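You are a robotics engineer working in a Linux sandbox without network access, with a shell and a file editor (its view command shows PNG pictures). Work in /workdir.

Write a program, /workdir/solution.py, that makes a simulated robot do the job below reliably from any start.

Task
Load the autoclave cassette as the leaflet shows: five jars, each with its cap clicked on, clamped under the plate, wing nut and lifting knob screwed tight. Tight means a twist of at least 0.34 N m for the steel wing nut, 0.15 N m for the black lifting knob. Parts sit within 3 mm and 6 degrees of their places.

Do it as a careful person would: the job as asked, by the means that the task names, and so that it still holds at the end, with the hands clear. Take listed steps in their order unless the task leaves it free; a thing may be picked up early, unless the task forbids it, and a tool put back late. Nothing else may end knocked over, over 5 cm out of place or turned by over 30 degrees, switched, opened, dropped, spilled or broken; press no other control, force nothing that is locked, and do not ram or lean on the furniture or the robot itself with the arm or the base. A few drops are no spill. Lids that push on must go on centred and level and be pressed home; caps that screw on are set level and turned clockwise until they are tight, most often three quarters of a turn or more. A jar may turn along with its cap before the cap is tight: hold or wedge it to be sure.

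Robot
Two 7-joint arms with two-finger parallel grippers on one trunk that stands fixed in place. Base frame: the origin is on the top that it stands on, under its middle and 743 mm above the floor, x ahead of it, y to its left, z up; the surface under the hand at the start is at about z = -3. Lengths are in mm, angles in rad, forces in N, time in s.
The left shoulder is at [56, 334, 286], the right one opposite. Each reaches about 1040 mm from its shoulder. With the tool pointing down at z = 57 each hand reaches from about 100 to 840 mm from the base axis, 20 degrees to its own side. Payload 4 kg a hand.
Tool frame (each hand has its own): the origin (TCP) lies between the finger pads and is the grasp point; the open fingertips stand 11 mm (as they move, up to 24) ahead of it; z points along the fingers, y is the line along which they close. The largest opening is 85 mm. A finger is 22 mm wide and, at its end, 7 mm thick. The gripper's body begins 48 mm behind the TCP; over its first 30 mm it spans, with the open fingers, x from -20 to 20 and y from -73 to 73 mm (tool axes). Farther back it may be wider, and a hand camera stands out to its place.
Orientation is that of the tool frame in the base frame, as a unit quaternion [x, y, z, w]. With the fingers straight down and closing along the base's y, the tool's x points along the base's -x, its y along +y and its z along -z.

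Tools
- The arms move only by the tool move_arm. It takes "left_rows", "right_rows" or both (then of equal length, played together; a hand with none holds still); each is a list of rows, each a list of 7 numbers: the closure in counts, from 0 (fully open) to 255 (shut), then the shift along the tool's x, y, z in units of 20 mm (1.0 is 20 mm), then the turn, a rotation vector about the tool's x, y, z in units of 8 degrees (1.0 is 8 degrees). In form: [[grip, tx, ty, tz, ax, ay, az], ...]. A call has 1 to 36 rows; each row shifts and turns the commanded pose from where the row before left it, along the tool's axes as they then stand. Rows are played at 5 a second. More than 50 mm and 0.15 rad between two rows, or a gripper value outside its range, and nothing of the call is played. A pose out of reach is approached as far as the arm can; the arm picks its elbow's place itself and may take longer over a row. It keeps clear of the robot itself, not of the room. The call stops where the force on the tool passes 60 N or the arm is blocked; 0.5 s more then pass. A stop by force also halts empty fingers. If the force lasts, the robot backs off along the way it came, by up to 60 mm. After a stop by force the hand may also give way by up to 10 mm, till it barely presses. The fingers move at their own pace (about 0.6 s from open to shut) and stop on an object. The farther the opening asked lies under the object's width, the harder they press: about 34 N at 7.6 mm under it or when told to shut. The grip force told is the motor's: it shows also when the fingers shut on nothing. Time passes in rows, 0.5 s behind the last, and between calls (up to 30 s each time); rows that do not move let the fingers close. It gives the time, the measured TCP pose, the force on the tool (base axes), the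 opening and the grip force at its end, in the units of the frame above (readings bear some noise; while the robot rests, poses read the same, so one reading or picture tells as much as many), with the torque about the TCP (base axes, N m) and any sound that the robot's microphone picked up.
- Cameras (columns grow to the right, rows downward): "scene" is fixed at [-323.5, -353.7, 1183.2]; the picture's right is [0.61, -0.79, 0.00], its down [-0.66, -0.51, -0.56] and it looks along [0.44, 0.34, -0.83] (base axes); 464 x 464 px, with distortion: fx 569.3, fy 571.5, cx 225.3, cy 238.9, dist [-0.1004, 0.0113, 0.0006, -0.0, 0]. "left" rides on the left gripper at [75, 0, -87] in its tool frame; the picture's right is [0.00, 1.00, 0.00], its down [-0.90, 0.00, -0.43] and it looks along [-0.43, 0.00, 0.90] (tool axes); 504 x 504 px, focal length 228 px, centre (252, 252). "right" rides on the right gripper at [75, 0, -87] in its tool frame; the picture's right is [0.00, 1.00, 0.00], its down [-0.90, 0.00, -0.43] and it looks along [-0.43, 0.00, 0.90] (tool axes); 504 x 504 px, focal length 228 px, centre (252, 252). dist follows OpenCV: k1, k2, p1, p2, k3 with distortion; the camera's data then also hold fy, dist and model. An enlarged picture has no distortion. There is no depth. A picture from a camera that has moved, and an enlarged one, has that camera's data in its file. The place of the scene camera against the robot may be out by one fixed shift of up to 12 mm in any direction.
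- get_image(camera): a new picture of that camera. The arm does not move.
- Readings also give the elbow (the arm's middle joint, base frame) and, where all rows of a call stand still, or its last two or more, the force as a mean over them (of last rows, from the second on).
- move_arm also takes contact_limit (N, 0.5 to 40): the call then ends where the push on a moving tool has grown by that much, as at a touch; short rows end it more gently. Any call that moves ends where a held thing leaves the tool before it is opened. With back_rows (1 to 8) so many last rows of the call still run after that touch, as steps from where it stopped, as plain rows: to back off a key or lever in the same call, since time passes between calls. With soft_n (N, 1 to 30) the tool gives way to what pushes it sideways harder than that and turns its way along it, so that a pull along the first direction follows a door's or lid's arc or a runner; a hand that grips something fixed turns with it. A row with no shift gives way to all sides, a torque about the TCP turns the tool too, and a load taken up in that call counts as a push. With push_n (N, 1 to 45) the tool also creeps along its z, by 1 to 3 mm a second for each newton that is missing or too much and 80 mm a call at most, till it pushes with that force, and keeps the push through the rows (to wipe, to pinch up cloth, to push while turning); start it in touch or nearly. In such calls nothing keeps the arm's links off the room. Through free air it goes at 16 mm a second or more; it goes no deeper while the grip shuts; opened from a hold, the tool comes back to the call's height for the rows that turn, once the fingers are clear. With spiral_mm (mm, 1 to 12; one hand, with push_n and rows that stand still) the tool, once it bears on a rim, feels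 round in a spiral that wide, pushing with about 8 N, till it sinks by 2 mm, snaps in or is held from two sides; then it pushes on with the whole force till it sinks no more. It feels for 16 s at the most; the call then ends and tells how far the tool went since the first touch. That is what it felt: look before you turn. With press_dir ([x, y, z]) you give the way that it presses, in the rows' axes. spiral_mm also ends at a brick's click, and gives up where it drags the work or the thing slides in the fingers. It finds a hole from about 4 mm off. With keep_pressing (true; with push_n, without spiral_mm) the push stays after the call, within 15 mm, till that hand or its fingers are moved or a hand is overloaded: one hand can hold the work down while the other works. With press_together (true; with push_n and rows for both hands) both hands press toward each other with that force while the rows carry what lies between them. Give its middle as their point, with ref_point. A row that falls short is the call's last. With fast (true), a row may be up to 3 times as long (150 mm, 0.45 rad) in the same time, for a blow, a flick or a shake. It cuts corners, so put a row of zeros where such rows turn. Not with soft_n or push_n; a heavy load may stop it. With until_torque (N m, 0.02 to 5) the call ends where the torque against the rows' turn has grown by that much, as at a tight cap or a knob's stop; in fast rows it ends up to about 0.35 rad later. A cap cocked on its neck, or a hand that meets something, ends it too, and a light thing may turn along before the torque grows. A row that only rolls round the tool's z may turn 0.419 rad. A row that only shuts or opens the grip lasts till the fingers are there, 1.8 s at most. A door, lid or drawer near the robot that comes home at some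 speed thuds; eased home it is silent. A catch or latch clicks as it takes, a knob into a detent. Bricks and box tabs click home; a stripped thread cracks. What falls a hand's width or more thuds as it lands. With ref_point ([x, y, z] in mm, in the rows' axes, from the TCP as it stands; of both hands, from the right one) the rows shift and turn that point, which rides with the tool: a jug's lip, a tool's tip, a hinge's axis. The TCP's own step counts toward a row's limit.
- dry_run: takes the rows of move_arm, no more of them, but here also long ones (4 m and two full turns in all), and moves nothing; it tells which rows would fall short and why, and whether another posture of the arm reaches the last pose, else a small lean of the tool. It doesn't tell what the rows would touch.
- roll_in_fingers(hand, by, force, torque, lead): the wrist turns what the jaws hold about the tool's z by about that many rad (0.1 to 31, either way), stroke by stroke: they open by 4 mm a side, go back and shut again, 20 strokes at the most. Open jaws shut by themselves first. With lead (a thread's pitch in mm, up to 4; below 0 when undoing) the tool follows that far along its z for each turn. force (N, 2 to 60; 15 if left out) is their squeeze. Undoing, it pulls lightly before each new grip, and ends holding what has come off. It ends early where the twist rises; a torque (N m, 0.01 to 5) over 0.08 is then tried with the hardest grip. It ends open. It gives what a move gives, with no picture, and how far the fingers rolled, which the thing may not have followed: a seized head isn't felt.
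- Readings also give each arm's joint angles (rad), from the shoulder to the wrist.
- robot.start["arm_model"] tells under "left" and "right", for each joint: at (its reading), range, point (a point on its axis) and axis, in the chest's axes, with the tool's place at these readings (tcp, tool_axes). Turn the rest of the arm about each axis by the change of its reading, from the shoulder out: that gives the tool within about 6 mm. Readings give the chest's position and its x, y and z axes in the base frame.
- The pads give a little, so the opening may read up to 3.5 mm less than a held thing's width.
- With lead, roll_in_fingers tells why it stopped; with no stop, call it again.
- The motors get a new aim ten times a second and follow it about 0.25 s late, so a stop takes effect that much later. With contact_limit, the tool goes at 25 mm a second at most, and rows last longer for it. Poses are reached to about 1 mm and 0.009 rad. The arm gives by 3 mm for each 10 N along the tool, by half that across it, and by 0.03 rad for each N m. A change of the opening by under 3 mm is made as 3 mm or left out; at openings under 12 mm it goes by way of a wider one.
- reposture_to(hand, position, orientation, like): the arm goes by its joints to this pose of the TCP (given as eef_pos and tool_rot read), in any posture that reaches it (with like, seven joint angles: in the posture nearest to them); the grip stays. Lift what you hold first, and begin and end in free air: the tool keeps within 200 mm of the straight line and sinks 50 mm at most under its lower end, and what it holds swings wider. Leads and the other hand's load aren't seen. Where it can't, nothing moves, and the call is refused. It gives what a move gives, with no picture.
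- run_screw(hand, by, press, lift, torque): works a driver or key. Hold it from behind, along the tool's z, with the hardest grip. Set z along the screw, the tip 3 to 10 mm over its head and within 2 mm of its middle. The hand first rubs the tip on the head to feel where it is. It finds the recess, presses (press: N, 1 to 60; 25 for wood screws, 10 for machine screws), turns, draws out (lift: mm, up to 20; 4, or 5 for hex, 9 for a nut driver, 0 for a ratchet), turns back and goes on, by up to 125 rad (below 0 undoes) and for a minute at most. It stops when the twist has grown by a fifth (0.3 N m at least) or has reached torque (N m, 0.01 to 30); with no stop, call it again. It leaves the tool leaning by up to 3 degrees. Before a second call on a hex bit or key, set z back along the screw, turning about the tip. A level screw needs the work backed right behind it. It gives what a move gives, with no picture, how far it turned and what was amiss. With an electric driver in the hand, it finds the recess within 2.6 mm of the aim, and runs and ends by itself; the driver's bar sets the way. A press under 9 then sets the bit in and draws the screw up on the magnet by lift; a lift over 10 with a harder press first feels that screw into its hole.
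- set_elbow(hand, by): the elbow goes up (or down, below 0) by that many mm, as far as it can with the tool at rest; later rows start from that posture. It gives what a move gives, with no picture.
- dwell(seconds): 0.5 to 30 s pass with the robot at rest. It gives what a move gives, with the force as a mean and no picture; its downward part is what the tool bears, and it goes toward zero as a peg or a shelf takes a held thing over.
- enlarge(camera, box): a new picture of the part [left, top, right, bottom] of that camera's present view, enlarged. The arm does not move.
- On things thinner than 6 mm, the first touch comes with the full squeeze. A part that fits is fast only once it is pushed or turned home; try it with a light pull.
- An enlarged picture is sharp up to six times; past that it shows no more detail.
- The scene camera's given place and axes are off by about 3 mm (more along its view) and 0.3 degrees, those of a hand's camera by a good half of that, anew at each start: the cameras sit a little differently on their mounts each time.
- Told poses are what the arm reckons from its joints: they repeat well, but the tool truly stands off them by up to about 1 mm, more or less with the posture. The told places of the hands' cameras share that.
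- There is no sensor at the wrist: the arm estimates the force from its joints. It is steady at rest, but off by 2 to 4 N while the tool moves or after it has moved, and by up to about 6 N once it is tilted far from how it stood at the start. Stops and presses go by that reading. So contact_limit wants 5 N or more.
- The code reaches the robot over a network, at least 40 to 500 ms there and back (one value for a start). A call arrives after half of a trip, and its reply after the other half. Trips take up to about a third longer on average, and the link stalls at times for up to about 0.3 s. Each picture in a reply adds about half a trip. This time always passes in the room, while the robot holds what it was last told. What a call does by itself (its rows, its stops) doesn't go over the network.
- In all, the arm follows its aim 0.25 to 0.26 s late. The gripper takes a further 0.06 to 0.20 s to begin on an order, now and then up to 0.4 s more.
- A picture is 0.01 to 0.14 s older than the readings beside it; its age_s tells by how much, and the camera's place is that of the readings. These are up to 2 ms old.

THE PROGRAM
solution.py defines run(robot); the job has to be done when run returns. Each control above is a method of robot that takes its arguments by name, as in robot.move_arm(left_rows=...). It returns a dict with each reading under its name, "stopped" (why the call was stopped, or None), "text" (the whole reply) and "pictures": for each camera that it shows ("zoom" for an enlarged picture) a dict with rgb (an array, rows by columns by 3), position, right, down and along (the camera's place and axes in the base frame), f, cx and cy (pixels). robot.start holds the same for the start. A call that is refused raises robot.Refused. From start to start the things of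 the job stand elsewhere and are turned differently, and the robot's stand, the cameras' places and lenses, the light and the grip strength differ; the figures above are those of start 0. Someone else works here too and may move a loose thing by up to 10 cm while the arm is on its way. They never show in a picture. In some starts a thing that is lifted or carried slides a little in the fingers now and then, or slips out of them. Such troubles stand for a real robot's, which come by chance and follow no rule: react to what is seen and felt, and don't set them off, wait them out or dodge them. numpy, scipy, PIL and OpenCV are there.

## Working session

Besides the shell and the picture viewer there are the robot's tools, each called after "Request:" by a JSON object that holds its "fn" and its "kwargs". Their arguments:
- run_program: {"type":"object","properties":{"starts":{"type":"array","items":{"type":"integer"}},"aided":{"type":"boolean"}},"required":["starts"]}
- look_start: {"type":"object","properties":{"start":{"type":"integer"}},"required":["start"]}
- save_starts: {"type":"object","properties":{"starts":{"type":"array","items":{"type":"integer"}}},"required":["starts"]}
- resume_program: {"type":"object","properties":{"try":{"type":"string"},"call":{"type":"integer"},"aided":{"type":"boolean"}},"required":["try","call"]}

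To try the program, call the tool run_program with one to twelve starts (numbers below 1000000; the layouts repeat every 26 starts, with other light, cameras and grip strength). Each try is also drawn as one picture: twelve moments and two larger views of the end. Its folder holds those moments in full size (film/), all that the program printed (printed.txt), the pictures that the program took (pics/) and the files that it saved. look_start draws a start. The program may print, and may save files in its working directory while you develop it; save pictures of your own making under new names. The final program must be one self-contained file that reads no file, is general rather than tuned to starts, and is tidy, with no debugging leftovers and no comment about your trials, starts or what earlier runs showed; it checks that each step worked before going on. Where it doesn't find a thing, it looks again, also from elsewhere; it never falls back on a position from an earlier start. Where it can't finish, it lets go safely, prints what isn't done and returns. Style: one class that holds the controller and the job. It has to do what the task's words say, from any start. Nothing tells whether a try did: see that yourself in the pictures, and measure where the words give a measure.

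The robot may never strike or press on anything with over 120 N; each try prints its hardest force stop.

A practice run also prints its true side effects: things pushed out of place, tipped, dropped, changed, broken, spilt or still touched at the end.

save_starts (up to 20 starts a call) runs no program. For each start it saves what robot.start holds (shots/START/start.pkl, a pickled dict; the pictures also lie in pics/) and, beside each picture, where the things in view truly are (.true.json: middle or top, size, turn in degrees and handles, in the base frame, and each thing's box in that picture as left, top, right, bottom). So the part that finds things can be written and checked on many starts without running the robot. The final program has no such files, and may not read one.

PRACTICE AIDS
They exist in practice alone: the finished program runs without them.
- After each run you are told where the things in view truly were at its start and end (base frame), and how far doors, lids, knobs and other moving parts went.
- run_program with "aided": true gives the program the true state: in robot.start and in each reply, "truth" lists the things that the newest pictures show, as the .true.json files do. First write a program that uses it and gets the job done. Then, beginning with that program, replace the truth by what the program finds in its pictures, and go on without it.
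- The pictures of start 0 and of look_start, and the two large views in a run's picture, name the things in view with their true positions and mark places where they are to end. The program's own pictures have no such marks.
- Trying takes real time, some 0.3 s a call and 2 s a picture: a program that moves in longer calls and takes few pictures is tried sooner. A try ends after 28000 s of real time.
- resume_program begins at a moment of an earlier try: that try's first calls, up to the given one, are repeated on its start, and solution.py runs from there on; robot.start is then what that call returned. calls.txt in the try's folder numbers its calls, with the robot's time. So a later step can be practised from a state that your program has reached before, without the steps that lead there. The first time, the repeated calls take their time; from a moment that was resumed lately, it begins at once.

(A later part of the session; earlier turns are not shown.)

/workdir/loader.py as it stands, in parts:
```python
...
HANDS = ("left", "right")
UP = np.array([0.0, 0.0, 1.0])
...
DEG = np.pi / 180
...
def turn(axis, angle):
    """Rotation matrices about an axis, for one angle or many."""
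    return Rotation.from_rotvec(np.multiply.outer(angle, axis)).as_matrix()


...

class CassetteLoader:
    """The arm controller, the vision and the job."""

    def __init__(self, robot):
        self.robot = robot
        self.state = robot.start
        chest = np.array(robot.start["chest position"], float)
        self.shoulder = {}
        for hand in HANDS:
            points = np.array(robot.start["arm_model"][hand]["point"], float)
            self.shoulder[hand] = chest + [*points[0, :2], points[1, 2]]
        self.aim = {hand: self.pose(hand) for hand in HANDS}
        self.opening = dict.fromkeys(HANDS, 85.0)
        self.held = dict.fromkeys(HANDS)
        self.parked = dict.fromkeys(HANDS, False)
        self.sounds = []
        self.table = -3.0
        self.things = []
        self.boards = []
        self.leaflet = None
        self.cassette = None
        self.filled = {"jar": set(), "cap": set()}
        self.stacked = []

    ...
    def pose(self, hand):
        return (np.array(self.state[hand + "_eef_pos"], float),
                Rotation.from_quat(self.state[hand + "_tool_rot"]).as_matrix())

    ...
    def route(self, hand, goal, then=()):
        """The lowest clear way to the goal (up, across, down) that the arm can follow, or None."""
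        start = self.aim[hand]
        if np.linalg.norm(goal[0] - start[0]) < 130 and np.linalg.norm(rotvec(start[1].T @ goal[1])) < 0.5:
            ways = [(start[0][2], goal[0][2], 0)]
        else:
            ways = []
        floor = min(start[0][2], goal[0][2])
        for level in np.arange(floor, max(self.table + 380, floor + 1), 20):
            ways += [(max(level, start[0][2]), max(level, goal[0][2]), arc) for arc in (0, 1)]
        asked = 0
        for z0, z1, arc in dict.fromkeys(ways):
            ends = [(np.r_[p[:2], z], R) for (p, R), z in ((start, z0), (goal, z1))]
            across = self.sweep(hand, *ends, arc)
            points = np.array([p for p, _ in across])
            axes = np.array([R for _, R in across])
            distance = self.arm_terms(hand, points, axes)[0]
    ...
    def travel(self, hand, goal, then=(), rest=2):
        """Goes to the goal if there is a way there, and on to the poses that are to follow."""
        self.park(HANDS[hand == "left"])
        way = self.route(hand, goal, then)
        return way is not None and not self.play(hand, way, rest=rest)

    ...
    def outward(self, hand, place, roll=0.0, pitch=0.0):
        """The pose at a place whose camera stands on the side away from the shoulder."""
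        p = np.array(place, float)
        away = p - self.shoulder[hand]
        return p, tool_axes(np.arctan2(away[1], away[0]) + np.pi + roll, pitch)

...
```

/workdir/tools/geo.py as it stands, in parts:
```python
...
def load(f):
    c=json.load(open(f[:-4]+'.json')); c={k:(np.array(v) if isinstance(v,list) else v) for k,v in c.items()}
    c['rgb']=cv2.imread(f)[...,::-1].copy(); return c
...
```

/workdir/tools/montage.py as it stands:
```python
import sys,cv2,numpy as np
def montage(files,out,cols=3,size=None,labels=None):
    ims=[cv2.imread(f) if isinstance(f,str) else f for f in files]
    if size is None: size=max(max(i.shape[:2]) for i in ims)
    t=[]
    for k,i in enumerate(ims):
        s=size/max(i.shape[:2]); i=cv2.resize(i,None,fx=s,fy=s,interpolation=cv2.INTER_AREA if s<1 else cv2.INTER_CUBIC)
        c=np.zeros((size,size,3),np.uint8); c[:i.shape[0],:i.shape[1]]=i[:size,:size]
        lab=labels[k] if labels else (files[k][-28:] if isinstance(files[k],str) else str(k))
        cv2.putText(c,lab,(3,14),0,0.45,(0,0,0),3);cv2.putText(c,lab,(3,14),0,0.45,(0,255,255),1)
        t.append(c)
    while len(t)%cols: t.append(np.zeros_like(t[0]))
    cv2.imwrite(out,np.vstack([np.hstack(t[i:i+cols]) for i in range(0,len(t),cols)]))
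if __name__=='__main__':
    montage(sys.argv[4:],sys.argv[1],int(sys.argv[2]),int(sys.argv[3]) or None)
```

View /workdir/out/m1.png

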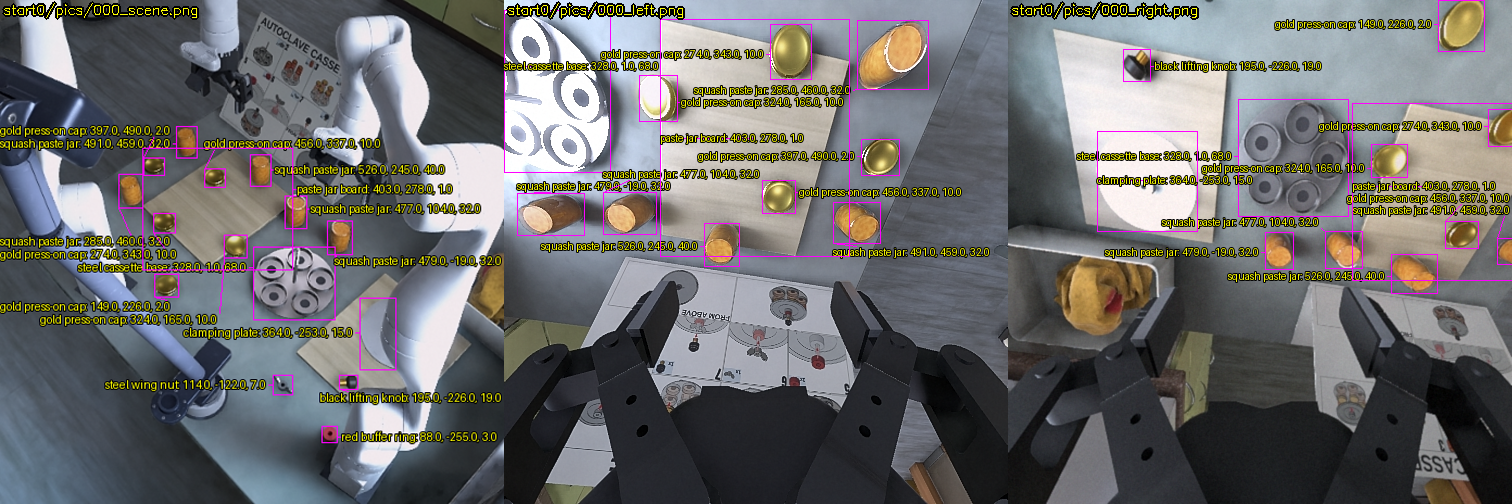

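```bash
cd /workdir && df -h . | tail -1 && cat > /tmp/cov.py <<'E'
import sys,pickle,glob; sys.path.insert(0,'/workdir/tools')
from aid import *
P={h:[] for h in HANDS}
for d in glob.glob('/workdir/shots/*'):
    s=pickle.load(open(d+'/start.pkl','rb'))
    for h in HANDS: P[h].append(s[h+'_eef_pos'])
for h in HANDS: print(h,np.min(P[h],0),np.max(P[h],0))
print({k:(v if k!='rgb' else v.shape) for k,v in s['pictures']['left'].items()}, s['left_tool_rot'], s['left_eef_pos'])
class Rb: start=s
L=CassetteLoader(Rb)
poly=np.array([(0,372),(100,322),(140,274),(182,270),(182,340),(200,378),(310,378),(328,340),(328,270),(365,274),(410,322),(504,372),(504,504),(0,504)])
mask=np.ones((504,504),np.uint8); cv2.fillPoly(mask,[poly],0); mask[:3]=0; mask[:,:3]=0; mask[:,-3:]=0
views=[('left',(270,540,330),0,0),('left',(460,330,330),0,0),('left',(290,130,330),0,0),('right',(450,-60,330),0,0),('right',(250,-110,330),0,0),('right',(370,-330,330),0,0),('right',(270,-370,330),0,0)]
X,Y=np.meshgrid(np.arange(700,-80,-30),np.arange(690,-700,-15),indexing='ij'); N=np.zeros(X.shape,int)
for h,p,r,pi in views:
    p,R=L.outward(h,p,r*DEG,pi*DEG); c=p+R@[75,0,-87]; A=R@np.array([[0,1,0],[-.9026,0,-.4305],[-.4305,0,.9026]]).T
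    ok=np.ones(X.shape,bool)
    for dx,dy,z in [(25,0,0),(-25,0,0),(0,25,0),(0,-25,0),(0,0,60)]:
        d=(np.stack([X+dx,Y+dy,X*0+z],-1)-c)@A; uv=(252+228*d[...,:2]/np.maximum(d[...,2:],1)).clip(0,503).astype(int)
        ok&=mask[uv[...,1],uv[...,0]]>0
    ok&=np.hypot(X-c[0],Y-c[1])<1.1*c[2]
    N+=ok
for i,row in enumerate(N): print('%4d'%X[i,0],''.join('.123456789'[n] for n in row))
print('     '+''.join('|' if y%300==0 else ' ' for y in Y[0]))
E
python3 /tmp/cov.py; cat shots/27/pics/000_scene.true.json | python3 -c "
import json,sys
for t in json.load(sys.stdin)['things']:
    if 'knob' in t['name'] or 'base' in t['name'] or 'nut' in t['name']: print(t)"
```

```text
/dev/vda        252G  1.5G   80G   2% /
left [361.7  29.6 240.2] [542.7 579.8 350.1]
right [ 361.5 -321.6  245.5] [498.3  63.6 352.5]
{'position': array([390. , 419.3, 407.3]), 'right': array([-0.0011,  1.    , -0.001 ]), 'down': array([0.9024, 0.0015, 0.4309]), 'along': array([ 4.309e-01, -4.000e-04, -9.024e-01]), 'f': 227.9, 'cx': 252.0, 'cy': 252.0, 'age_s': 0.03, 'rgb': (504, 504, 3)} [0.0, 1.0, -0.001, 0.0] [465.3, 420.2, 319.7]
 700 .................................................1111111111111111111.........................
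 670 .....111111111111111111111111111111111111111..11111111111111111111111111.....................
 640 ....11111111111111111111111111111111111111122111111111111111111111111111111..................
 610 ...111111111222211111111111122222222111122222211111111111111111111111111111111...............
 580 ..11111111222222222222112222222222222322222222211222223333333322222222222222221111111111.....
 550 ..111111222222222223333333332222223333332222222122223333333333333333322222222211111111111....
 520 .11111222222222333333333333333334333333333222223223333444444443333333333333322111111111111...
 490 1111222222223333333333333333344444433333333332334333344444444444444444443333331111111111111..
 460 1122222222233333333333333334444444443333333333444434444444444444444443333344443222211111111..
 430 222222222223333333333333333444444444433333333555545444444444444433333333333333322222222222221
 400 222222222223333333333333333444444444433333345555566644444444444433333333333333332222222222222
 370 222222222223333333333333333344444444433334455556666665444444444444333333333333332222222222222
 340 222222222223333333333333333344333333333344555566666655554444444444443333322222222222222222222
 310 222222222111111122222233332233333322223345556666666555555554444444444422222222222222222222222
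 280 222222211111111122222222122223333322333344466666665555555555544444433332222222222222222222222
 250 122221111111111122222222322223333323333334555665455555555555544444443333222222222222222222222
 220 112111111111111122222233333323333433333333455444444554444444544444444442222222111111222222222
 190 111111111111111122223333333333344433333333354444444344444444444444444333332222111111111222222
 160 111111111111111222333333333333455443333333223444433333333333344444433333333332111111111112221
 130 111111111111111233333333333333345543333333222343332222333332344443333333333333111111111111111
 100 111111111111111233333333333333333433333333222232222222233332433333333333333333....11111111111
  70 1111111111..1111122222222222222211222212232222222222222222123333333333333333321......11111111
  40 11111111......11112222222222222111221111112222222222221111133333333333333332221........111111
  10 11111111.......111112222222221111111111111122222222211111..2333333333333332222..........11111
 -20 111111...........11111122221111111..11111111222222221111..11122222222222111111............1..
 -50 111111............1111111.111111.....1111111222222211111..11112222222211111111...............
           |                   |                   |                   |                   |      
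{'name': 'steel cassette base', 'centre': [373.0, -81.0, 68.0], 'size': [184.0, 184.0, 142.0], 'yaw': -98.0, 'tilt': 0, 'foot_top_z': [-3.0, 139.0], 'box': [198, 210, 252, 261]}
{'name': 'steel wing nut', 'centre': [167.0, -490.0, 7.0], 'size': [52.0, 18.0, 21.0], 'yaw': -170.0, 'tilt': 0, 'foot_top_z': [-3.0, 18.0], 'box': [307, 196, 314, 203]}
{'name': 'black lifting knob', 'centre': [109.0, -286.0, 11.0], 'size': [28.0, 28.0, 34.0], 'yaw': -6.0, 'tilt': 90, 'foot_top_z': [-8.0, 29.0], 'box': [308, 222, 317, 231]}
```

```bash
cd /workdir && python3 - <<'E'
s=open('loader.py').read()
s=s.replace('''        self.aim = {hand: self.pose(hand) for hand in HANDS}
''','''        self.aim = {hand: self.pose(hand) for hand in HANDS}
        self.mount, self.correction = {}, {hand: np.zeros(6) for hand in HANDS}
        for hand, (p, R) in self.aim.items():
            camera = camera_of(robot.start["pictures"][hand])
            self.mount[hand] = Record(p=(camera.p - p) @ R, R=R.T @ camera.R, f=camera.f, c=camera.c,
                                      size=len(camera.rgb))
''')
s=s.replace('''class CassetteLoader:
''','''def camera_of(picture):
    return Record(rgb=np.asarray(picture["rgb"], np.uint8), p=np.array(picture["position"], float),
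                  R=np.array([picture[axis] for axis in ("right", "down", "along")], float).T,
                  f=picture["f"], c=np.array([picture["cx"], picture["cy"]]) - 0.5)


def corrected(camera, correction):
    """The camera shifted and turned in its own axes."""
    return Record(**{**vars(camera), "p": camera.p + camera.R @ correction[:3],
                     "R": camera.R @ turn(correction[3:], 1.0)})


def project(camera, points):
    local = (points - camera.p) @ camera.R
    return camera.c + camera.f * local[..., :2] / np.maximum(local[..., 2:], 1.0)


def cast(camera, pixels, height):
    """Where the rays through pixels meet a level plane."""
    flat = (np.asarray(pixels, float) - camera.c) / camera.f
    rays = flat @ camera.R[:, :2].T + camera.R[:, 2]
    return camera.p + rays * ((height - camera.p[2]) / np.minimum(rays[..., 2:], -1e-3))


class CassetteLoader:
''')
s=s.replace('''        floor = min(start[0][2], goal[0][2])
''','''        floor = (min if self.leaflet else max)(start[0][2], goal[0][2])
''')
s+='''
    # ------------------------------------------------------------------ pictures

    def picture(self, hand, point=None, radius=None, box=None):
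        """A hand camera's picture, whole or enlarged to a box or to the surroundings of a point."""
        mount, (p, R) = self.mount[hand], self.pose(hand)
        if point is not None:
            local = (point - p) @ R
            half = np.clip(mount.f * radius / max((local - mount.p) @ mount.R[:, 2], 1), 42, mount.size / 2)
            middle = np.clip(project(mount, local), half, mount.size - half)
            box = [*(middle - half), *(middle + half)]
        if box is None:
            shot = self.call("get_image", camera=hand)["pictures"][hand]
        else:
            shot = self.call("enlarge", camera=hand, box=[float(edge) for edge in box])["pictures"]["zoom"]
        camera = corrected(camera_of(shot), self.correction[hand])
        camera.hand, camera.tool, camera.width = hand, self.pose(hand), self.state[hand + "_gripper_width"]
        return camera
'''
open('loader.py','w').write(s)
E
cat > tools/rec.py <<'E'
"""dev only: records pictures with their meta data and truth"""
import sys,pickle,os,inspect; sys.path.insert(0,'/workdir/tools')
from aid import *
class Recorder(CassetteLoader):
    def __init__(s,robot):
        s.log=[]; s.known={}; s.tag=''
        super().__init__(robot)
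        s.truth=robot.start.get('truth',[])
    def call(s,control,**a):
        r=super().call(control,**a)
        if r.get('truth') is not None and r.get('pictures'): s.truth=r['truth']
        if r.get('stopped') or r.get('heard') or any('out of reach' in k for k in r):
            h='left' if 'left_rows' in a or a.get('hand')=='left' else 'right'
            print('  t%.0f'%r.get('t',0),h[0],[f.function for f in inspect.stack()[2:5]],r.get(h+'_eef_pos'),r.get(h+'_wrist_force'),(r.get('stopped') or '')[:60],r.get('heard') or '',[k for k in r if 'out of reach' in k] or '')
        return r
    def picture(s,hand,point=None,radius=None,box=None):
        c=super().picture(hand,point,radius,box)
        m={k:v for k,v in vars(c).items() if k in('p','R','f','c','hand','tool','width')}
        m.update(png=cv2.imencode('.png',c.rgb[...,::-1])[1].tobytes(),truth=s.truth,point=point,radius=radius,box=box,tag=s.tag,by=[f.function for f in inspect.stack()[1:4]],corr=s.correction[hand].copy(),t=s.state['t'],
                 held=s.held[hand] and dict(vars(s.held[hand])),filled={k:set(v) for k,v in s.filled.items()},stacked=list(s.stacked),table=s.table,cassette=s.cassette and dict(vars(s.cassette)))
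        with open('shots.pkl','ab') as f: pickle.dump(m,f)
        return c
def read(run):
    out=[]
    with open(run+'/shots.pkl','rb') as f:
        while True:
            try: m=pickle.load(f)
            except EOFError: return out
            m['rgb']=cv2.imdecode(np.frombuffer(m.pop('png'),np.uint8),1)[...,::-1].copy(); out.append(Record(**m))
def layout_of(robot):
    import glob
    best=min(glob.glob('/workdir/shots/*'),key=lambda d:sum(np.abs(np.array(pickle.load(open(d+'/start.pkl','rb'))[h+'_eef_pos'])-robot.start[h+'_eef_pos'])[:2].sum() for h in HANDS))
    return int(os.path.basename(best))
E
cat > solution.py <<'E'
import sys; sys.path.insert(0,'/workdir/tools')
from rec import *
import time
def run(robot):
    L=Recorder(robot); T=robot.start['truth']; print('begin',time.strftime('%X'))
    base=[t for t in T if 'base' in t['name']][0]; C=np.array([*base['centre'][:2],base['foot_top_z'][0]])
    L.cassette=Record(p=C,R=np.eye(3)); L.table=C[2]; L.tag='survey'
    views=[('right',(450,-60,330)),('right',(250,-110,330)),('right',(370,C[1]-270,330)),('right',(260,C[1]-350,330)),('left',(270,540,330)),('left',(460,330,330)),('left',(290,130,330))]
    def calib(h):
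        L.tag='calib'
        for z,roll in ((300,-80),(185,-80),(300,80),(185,80)):
            if not L.travel(h,L.outward(h,C+z*UP,roll*DEG)): print('no way calib',h,z,roll); continue
            L.picture(h,C+12*UP,105)
        L.tag='survey'
    for i,(h,p) in enumerate(views):
        if not L.travel(h,L.outward(h,p)): print('no way',h,p); continue
        L.picture(h)
        if h=='right' and i>0:
            for b in ([20,20,280,280],[224,20,484,280],[122,124,382,384]): L.picture(h,box=b)
        if i in (3,6): calib(h)
    print('end',time.strftime('%X'),L.state['t'])
E
```

```text
(no output)
```

Request:
{"fn": "run_program", "kwargs": {"starts": [27,25,6,17], "aided": true}}

```text
start 27: the program crashed; ended at 0 s after 1 calls; force stops 0; side effects: none; picture: runs/017_start27/film.png
truly, at the start (base frame, mm): steel cassette base middle [373.0, -81.0, 68.0], turned -98.0 degrees; squash paste jar middle [381.0, 80.0, 40.0], turned -102.0 degrees; squash paste jar middle [528.0, 249.0, 40.0], turned 21.0 degrees; squash paste jar middle [156.0, 270.0, 32.0], turned 94.0 degrees; squash paste jar middle [304.0, 243.0, 40.0], turned 105.0 degrees; squash paste jar middle [227.0, 170.0, 32.0], turned 36.0 degrees; clamping plate middle [372.0, -364.0, 15.0], turned -99.0 degrees; red buffer ring middle [227.0, -147.0, 3.0], turned -87.0 degrees; gold press-on cap middle [169.0, 81.0, 2.0], turned -118.0 degrees; gold press-on cap middle [420.0, 391.0, 2.0], turned -111.0 degrees; gold press-on cap middle [547.0, 351.0, 2.0], turned -14.0 degrees; gold press-on cap middle [511.0, 53.0, 9.0], turned -151.0 degrees; gold press-on cap middle [181.0, -30.0, 2.0], turned 26.0 degrees; steel wing nut middle [167.0, -490.0, 7.0],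 turned -170.0 degrees; black lifting knob middle [109.0, -286.0, 11.0], turned -6.0 degrees; paste jar board middle [407.0, 191.0, 1.0], turned -99.0 degrees
truly, at the end (base frame, mm): steel cassette base middle [373.0, -81.0, 68.0], turned -98.0 degrees; squash paste jar middle [381.0, 80.0, 40.0], turned -102.0 degrees; squash paste jar middle [528.0, 249.0, 40.0], turned 21.0 degrees; squash paste jar middle [156.0, 270.0, 32.0], turned 94.0 degrees; squash paste jar middle [304.0, 243.0, 40.0], turned 105.0 degrees; squash paste jar middle [227.0, 170.0, 32.0], turned 36.0 degrees; clamping plate middle [372.0, -364.0, 15.0], turned -99.0 degrees; red buffer ring middle [227.0, -147.0, 3.0], turned -87.0 degrees; gold press-on cap middle [169.0, 81.0, 2.0], turned -118.0 degrees; gold press-on cap middle [420.0, 391.0, 2.0], turned -111.0 degrees; gold press-on cap middle [547.0, 351.0, 2.0], turned -14.0 degrees; gold press-on cap middle [511.0, 53.0, 9.0], turned -151.0 degrees; gold press-on cap middle [181.0, -30.0, 2.0], turned 26.0 degrees; steel wing nut middle [167.0, -490.0, 7.0], turned -170.0 degrees; black lifting knob middle [109.0, -286.0, 11.0], turned -6.0 degrees; paste jar board middle [407.0, 191.0, 1.0], turned -99.0 degrees
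begin 07:15:43
Traceback (most recent call last):
  File "solution.py", line 16, in run
    if not L.travel(h,L.outward(h,p)): print('no way',h,p); continue
           ~~~~~~~~^^^^^^^^^^^^^^^^^^
  File "/workdir/loader.py", line 291, in travel
    self.park(HANDS[hand == "left"])
    ~~~~~~~~~^^^^^^^^^^^^^^^^^^^^^^^
  File "/workdir/loader.py", line 305, in park
    way = self.route(hand, self.outward(hand, place))
  File "/workdir/loader.py", line 283, in route
    return across[:1] * (2 if z0 > start[0][2] else 0) + across[1:] + [ends[1], goal] * (z1 > goal[0][2])
                                                                      ~~~~~~~~~~~~~~~~^~~~~~~~~~~~~~~~~~~
TypeError: can't multiply sequence by non-int of type 'numpy.bool'

start 25: the program crashed; ended at 0 s after 1 calls; force stops 0; side effects: none; picture: runs/017_start25/film.png
truly, at the start (base frame, mm): steel cassette base middle [276.0, -26.0, 64.0], turned -84.0 degrees; squash paste jar middle [409.0, 347.0, 36.0], turned 7.0 degrees; squash paste jar middle [386.0, 225.0, 36.0], turned 170.0 degrees; squash paste jar middle [479.0, -34.0, 28.0], turned -12.0 degrees; squash paste jar middle [273.0, 263.0, 36.0], turned -179.0 degrees; squash paste jar middle [65.0, 169.0, 28.0], turned 114.0 degrees; clamping plate middle [362.0, -353.0, 11.0], turned 96.0 degrees; red buffer ring middle [307.0, -173.0, 4.0], turned 18.0 degrees; gold press-on cap middle [306.0, 144.0, 6.0], turned -90.0 degrees; gold press-on cap middle [210.0, 429.0, -2.0], turned 82.0 degrees; gold press-on cap middle [323.0, 425.0, -2.0], turned 46.0 degrees; gold press-on cap middle [184.0, 283.0, 6.0], turned 149.0 degrees; gold press-on cap middle [100.0, 88.0, -2.0], turned -14.0 degrees; steel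 wing nut middle [91.0, -149.0, 3.0], turned -19.0 degrees; black lifting knob middle [76.0, -409.0, 7.0], turned 163.0 degrees; cassette leaflet middle [588.0, 259.0, 125.0], turned -88.0 degrees
truly, at the end (base frame, mm): steel cassette base middle [276.0, -26.0, 64.0], turned -84.0 degrees; squash paste jar middle [409.0, 347.0, 36.0], turned 7.0 degrees; squash paste jar middle [386.0, 225.0, 36.0], turned 170.0 degrees; squash paste jar middle [479.0, -34.0, 28.0], turned -12.0 degrees; squash paste jar middle [273.0, 263.0, 36.0], turned -179.0 degrees; squash paste jar middle [65.0, 169.0, 28.0], turned 114.0 degrees; clamping plate middle [362.0, -353.0, 11.0], turned 96.0 degrees; red buffer ring middle [307.0, -173.0, 4.0], turned 18.0 degrees; gold press-on cap middle [306.0, 144.0, 6.0], turned -90.0 degrees; gold press-on cap middle [210.0, 429.0, -2.0], turned 82.0 degrees; gold press-on cap middle [323.0, 425.0, -2.0], turned 46.0 degrees; gold press-on cap middle [184.0, 283.0, 6.0], turned 149.0 degrees; gold press-on cap middle [100.0, 88.0, -2.0], turned -14.0 degrees; steel wing nut middle [91.0, -149.0, 3.0], turned -19.0 degrees; black lifting knob middle [76.0, -409.0, 7.0], turned 163.0 degrees; cassette leaflet middle [588.0, 259.0, 125.0], turned -88.0 degrees
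begin 07:15:43
Traceback (most recent call last):
  File "solution.py", line 16, in run
    if not L.travel(h,L.outward(h,p)): print('no way',h,p); continue
           ~~~~~~~~^^^^^^^^^^^^^^^^^^
  File "/workdir/loader.py", line 291, in travel
    self.park(HANDS[hand == "left"])
    ~~~~~~~~~^^^^^^^^^^^^^^^^^^^^^^^
  File "/workdir/loader.py", line 305, in park
    way = self.route(hand, self.outward(hand, place))
  File "/workdir/loader.py", line 283, in route
    return across[:1] * (2 if z0 > start[0][2] else 0) + across[1:] + [ends[1], goal] * (z1 > goal[0][2])
                                                                      ~~~~~~~~~~~~~~~~^~~~~~~~~~~~~~~~~~~
TypeError: can't multiply sequence by non-int of type 'numpy.bool'

start 6: the program crashed; ended at 0 s after 1 calls; force stops 0; side effects: none; picture: runs/017_start6/film.png
truly, at the start (base frame, mm): steel cassette base middle [319.0, -17.0, 70.0], turned -89.0 degrees; squash paste jar middle [312.0, 145.0, 42.0], turned 112.0 degrees; squash paste jar middle [398.0, 265.0, 42.0], turned 102.0 degrees; squash paste jar middle [463.0, 124.0, 42.0], turned 86.0 degrees; squash paste jar middle [318.0, 325.0, 42.0], turned -170.0 degrees; squash paste jar middle [293.0, 222.0, 42.0], turned -93.0 degrees; clamping plate middle [383.0, -286.0, 17.0], turned -89.0 degrees; red buffer ring middle [314.0, -143.0, 5.0], turned 169.0 degrees; gold press-on cap middle [279.0, 411.0, 4.0], turned -145.0 degrees; gold press-on cap middle [159.0, 122.0, 9.0], turned 146.0 degrees; gold press-on cap middle [404.0, 451.0, 4.0], turned -76.0 degrees; gold press-on cap middle [39.0, 150.0, 4.0], turned -120.0 degrees; gold press-on cap middle [223.0, 311.0, 12.0], turned -134.0 degrees; steel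 wing nut middle [218.0, -141.0, 9.0], turned -171.0 degrees; black lifting knob middle [153.0, -121.0, 13.0], turned -159.0 degrees; cassette parts board middle [333.0, -286.0, 3.0], turned -89.0 degrees
truly, at the end (base frame, mm): steel cassette base middle [319.0, -17.0, 70.0], turned -89.0 degrees; squash paste jar middle [312.0, 145.0, 42.0], turned 112.0 degrees; squash paste jar middle [398.0, 265.0, 42.0], turned 102.0 degrees; squash paste jar middle [463.0, 124.0, 42.0], turned 86.0 degrees; squash paste jar middle [318.0, 325.0, 42.0], turned -170.0 degrees; squash paste jar middle [293.0, 222.0, 42.0], turned -93.0 degrees; clamping plate middle [383.0, -286.0, 17.0], turned -89.0 degrees; red buffer ring middle [314.0, -143.0, 5.0], turned 169.0 degrees; gold press-on cap middle [279.0, 411.0, 4.0], turned -145.0 degrees; gold press-on cap middle [159.0, 122.0, 9.0], turned 146.0 degrees; gold press-on cap middle [404.0, 451.0, 4.0], turned -76.0 degrees; gold press-on cap middle [39.0, 150.0, 4.0], turned -120.0 degrees; gold press-on cap middle [223.0, 311.0, 12.0], turned -134.0 degrees; steel wing nut middle [218.0, -141.0, 9.0], turned -171.0 degrees; black lifting knob middle [153.0, -121.0, 13.0], turned -159.0 degrees; cassette parts board middle [333.0, -286.0, 3.0], turned -89.0 degrees
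begin 07:15:44
Traceback (most recent call last):
  File "solution.py", line 16, in run
    if not L.travel(h,L.outward(h,p)): print('no way',h,p); continue
           ~~~~~~~~^^^^^^^^^^^^^^^^^^
  File "/workdir/loader.py", line 291, in travel
    self.park(HANDS[hand == "left"])
    ~~~~~~~~~^^^^^^^^^^^^^^^^^^^^^^^
  File "/workdir/loader.py", line 305, in park
    way = self.route(hand, self.outward(hand, place))
  File "/workdir/loader.py", line 283, in route
    return across[:1] * (2 if z0 > start[0][2] else 0) + across[1:] + [ends[1], goal] * (z1 > goal[0][2])
                                                                      ~~~~~~~~~~~~~~~~^~~~~~~~~~~~~~~~~~~
TypeError: can't multiply sequence by non-int of type 'numpy.bool'

start 17: the program crashed; ended at 0 s after 1 calls; force stops 0; side effects: none; picture: runs/017_start17/film.png
truly, at the start (base frame, mm): steel cassette base middle [336.0, 83.0, 64.0], turned -103.0 degrees; squash paste jar middle [475.0, 378.0, 36.0], turned 5.0 degrees; squash paste jar middle [205.0, 309.0, 28.0], turned -116.0 degrees; squash paste jar middle [515.0, 551.0, 18.0], turned 173.0 degrees; squash paste jar middle [409.0, 533.0, 28.0], turned 30.0 degrees; squash paste jar middle [155.0, 463.0, 28.0], turned 69.0 degrees; clamping plate middle [334.0, -252.0, 11.0], turned 154.0 degrees; red buffer ring middle [141.0, 0.0, -1.0], turned 46.0 degrees; gold press-on cap middle [390.0, 245.0, 5.0], turned 92.0 degrees; gold press-on cap middle [159.0, 221.0, -1.0], turned -32.0 degrees; gold press-on cap middle [300.0, 521.0, 3.0], turned 160.0 degrees; gold press-on cap middle [272.0, 384.0, 7.0], turned -95.0 degrees; gold press-on cap middle [125.0, 129.0, -1.0], turned -7.0 degrees; steel wing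 nut middle [202.0, -97.0, 11.0], turned 88.0 degrees; cassette parts board middle [306.0, -173.0, -3.0], turned -98.0 degrees; paste jar board middle [386.0, 375.0, -3.0], turned -95.0 degrees
truly, at the end (base frame, mm): steel cassette base middle [336.0, 83.0, 64.0], turned -103.0 degrees; squash paste jar middle [475.0, 378.0, 36.0], turned 5.0 degrees; squash paste jar middle [205.0, 309.0, 28.0], turned -116.0 degrees; squash paste jar middle [515.0, 551.0, 18.0], turned 173.0 degrees; squash paste jar middle [409.0, 533.0, 28.0], turned 30.0 degrees; squash paste jar middle [155.0, 463.0, 28.0], turned 69.0 degrees; clamping plate middle [334.0, -252.0, 11.0], turned 154.0 degrees; red buffer ring middle [141.0, 0.0, -1.0], turned 46.0 degrees; gold press-on cap middle [390.0, 245.0, 5.0], turned 92.0 degrees; gold press-on cap middle [159.0, 221.0, -1.0], turned -32.0 degrees; gold press-on cap middle [300.0, 521.0, 3.0], turned 160.0 degrees; gold press-on cap middle [272.0, 384.0, 7.0], turned -95.0 degrees; gold press-on cap middle [125.0, 129.0, -1.0], turned -7.0 degrees; steel wing nut middle [202.0, -97.0, 11.0], turned 88.0 degrees; cassette parts board middle [306.0, -173.0, -3.0], turned -98.0 degrees; paste jar board middle [386.0, 375.0, -3.0], turned -95.0 degrees
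begin 07:15:43
Traceback (most recent call last):
  File "solution.py", line 16, in run
    if not L.travel(h,L.outward(h,p)): print('no way',h,p); continue
           ~~~~~~~~^^^^^^^^^^^^^^^^^^
  File "/workdir/loader.py", line 291, in travel
    self.park(HANDS[hand == "left"])
    ~~~~~~~~~^^^^^^^^^^^^^^^^^^^^^^^
  File "/workdir/loader.py", line 305, in park
    way = self.route(hand, self.outward(hand, place))
  File "/workdir/loader.py", line 283, in route
    return across[:1] * (2 if z0 > start[0][2] else 0) + across[1:] + [ends[1], goal] * (z1 > goal[0][2])
                                                                      ~~~~~~~~~~~~~~~~^~~~~~~~~~~~~~~~~~~
TypeError: can't multiply sequence by non-int of type 'numpy.bool'
```

```bash
cd /workdir && python3 - <<'E'
s=open('loader.py').read()
s=s.replace('''                return across[:1] * (2 if z0 > start[0][2] else 0) + across[1:] + [ends[1], goal] * (z1 > goal[0][2])
''','''                rise = [ends[0]] * 2 if z0 > start[0][2] else []
                return rise + across[1:] + ([ends[1], goal] if z1 > goal[0][2] else [])
''')
open('loader.py','w').write(s)
E
```

```text
(no output)
```

Request:
{"fn": "run_program", "kwargs": {"starts": [27], "aided": true}}

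```text
start 27: the program ran to its end; ended at 65 s after 58 calls; force stops 0; side effects: none; picture: runs/018_start27/film.png
truly, at the start (base frame, mm): steel cassette base middle [373.0, -81.0, 68.0], turned -98.0 degrees; squash paste jar middle [381.0, 80.0, 40.0], turned -102.0 degrees; squash paste jar middle [528.0, 249.0, 40.0], turned 21.0 degrees; squash paste jar middle [156.0, 270.0, 32.0], turned 94.0 degrees; squash paste jar middle [304.0, 243.0, 40.0], turned 105.0 degrees; squash paste jar middle [227.0, 170.0, 32.0], turned 36.0 degrees; clamping plate middle [372.0, -364.0, 15.0], turned -99.0 degrees; red buffer ring middle [227.0, -147.0, 3.0], turned -87.0 degrees; gold press-on cap middle [169.0, 81.0, 2.0], turned -118.0 degrees; gold press-on cap middle [420.0, 391.0, 2.0], turned -111.0 degrees; gold press-on cap middle [547.0, 351.0, 2.0], turned -14.0 degrees; gold press-on cap middle [511.0, 53.0, 9.0], turned -151.0 degrees; gold press-on cap middle [181.0, -30.0, 2.0], turned 26.0 degrees; steel wing nut middle [167.0, -490.0, 7.0], turned -170.0 degrees; black lifting knob middle [109.0, -286.0, 11.0], turned -6.0 degrees; paste jar board middle [407.0, 191.0, 1.0], turned -99.0 degrees
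truly, at the end (base frame, mm): steel cassette base middle [373.0, -81.0, 68.0], turned -98.0 degrees; squash paste jar middle [381.0, 80.0, 40.0], turned -102.0 degrees; squash paste jar middle [528.0, 249.0, 40.0], turned 21.0 degrees; squash paste jar middle [156.0, 270.0, 32.0], turned 94.0 degrees; squash paste jar middle [304.0, 243.0, 40.0], turned 105.0 degrees; squash paste jar middle [227.0, 170.0, 32.0], turned 36.0 degrees; clamping plate middle [372.0, -364.0, 15.0], turned -99.0 degrees; red buffer ring middle [227.0, -147.0, 3.0], turned -87.0 degrees; gold press-on cap middle [169.0, 81.0, 2.0], turned -118.0 degrees; gold press-on cap middle [420.0, 391.0, 2.0], turned -111.0 degrees; gold press-on cap middle [547.0, 351.0, 2.0], turned -14.0 degrees; gold press-on cap middle [511.0, 53.0, 9.0], turned -151.0 degrees; gold press-on cap middle [181.0, -30.0, 2.0], turned 26.0 degrees; steel wing nut middle [167.0, -490.0, 7.0], turned -170.0 degrees; black lifting knob middle [109.0, -286.0, 11.0], turned -6.0 degrees; red geranium middle [511.0, -702.0, 254.0], turned 81.0 degrees
begin 07:16:12
end 07:17:06 64.8
```

```bash
cd /workdir && cat > tools/show.py <<'E'
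import sys; sys.path.insert(0,'/workdir/tools')
from rec import *
from montage import montage
import glob
def rundir(x): return sorted(glob.glob(f'/workdir/runs/*start{x}' if '_' not in x else f'/workdir/runs/{x}'))[-1]
if __name__=='__main__':
    S=read(rundir(sys.argv[1])); idx=[int(a) for a in sys.argv[4:]]
    if not idx: print(' '.join(f'{i}:{m.hand[0]}.{m.tag}' for i,m in enumerate(S)))
    else: montage([S[i].rgb[...,::-1].copy() for i in idx],'/workdir/out/m1.png',int(sys.argv[2]),int(sys.argv[3]),[f'{i} {S[i].tag}' for i in idx])
E
python3 tools/show.py 27 4 480 0 1 5 9 17 18 19 12 11 13 14 16; grep -c . runs/018_start27/calls.txt; sed -n 1,12p runs/018_start27/calls.txt | cut -c1-150
```

```text
58
1 0.1 s dry_run
2 6.9 s move_arm
3 7.1 s dry_run
4 12.4 s move_arm
5 12.5 s get_image
6 12.8 s dry_run
7 15.2 s move_arm
8 15.4 s get_image
9 15.6 s enlarge
10 15.9 s enlarge
11 16.1 s enlarge
12 16.4 s dry_run
```

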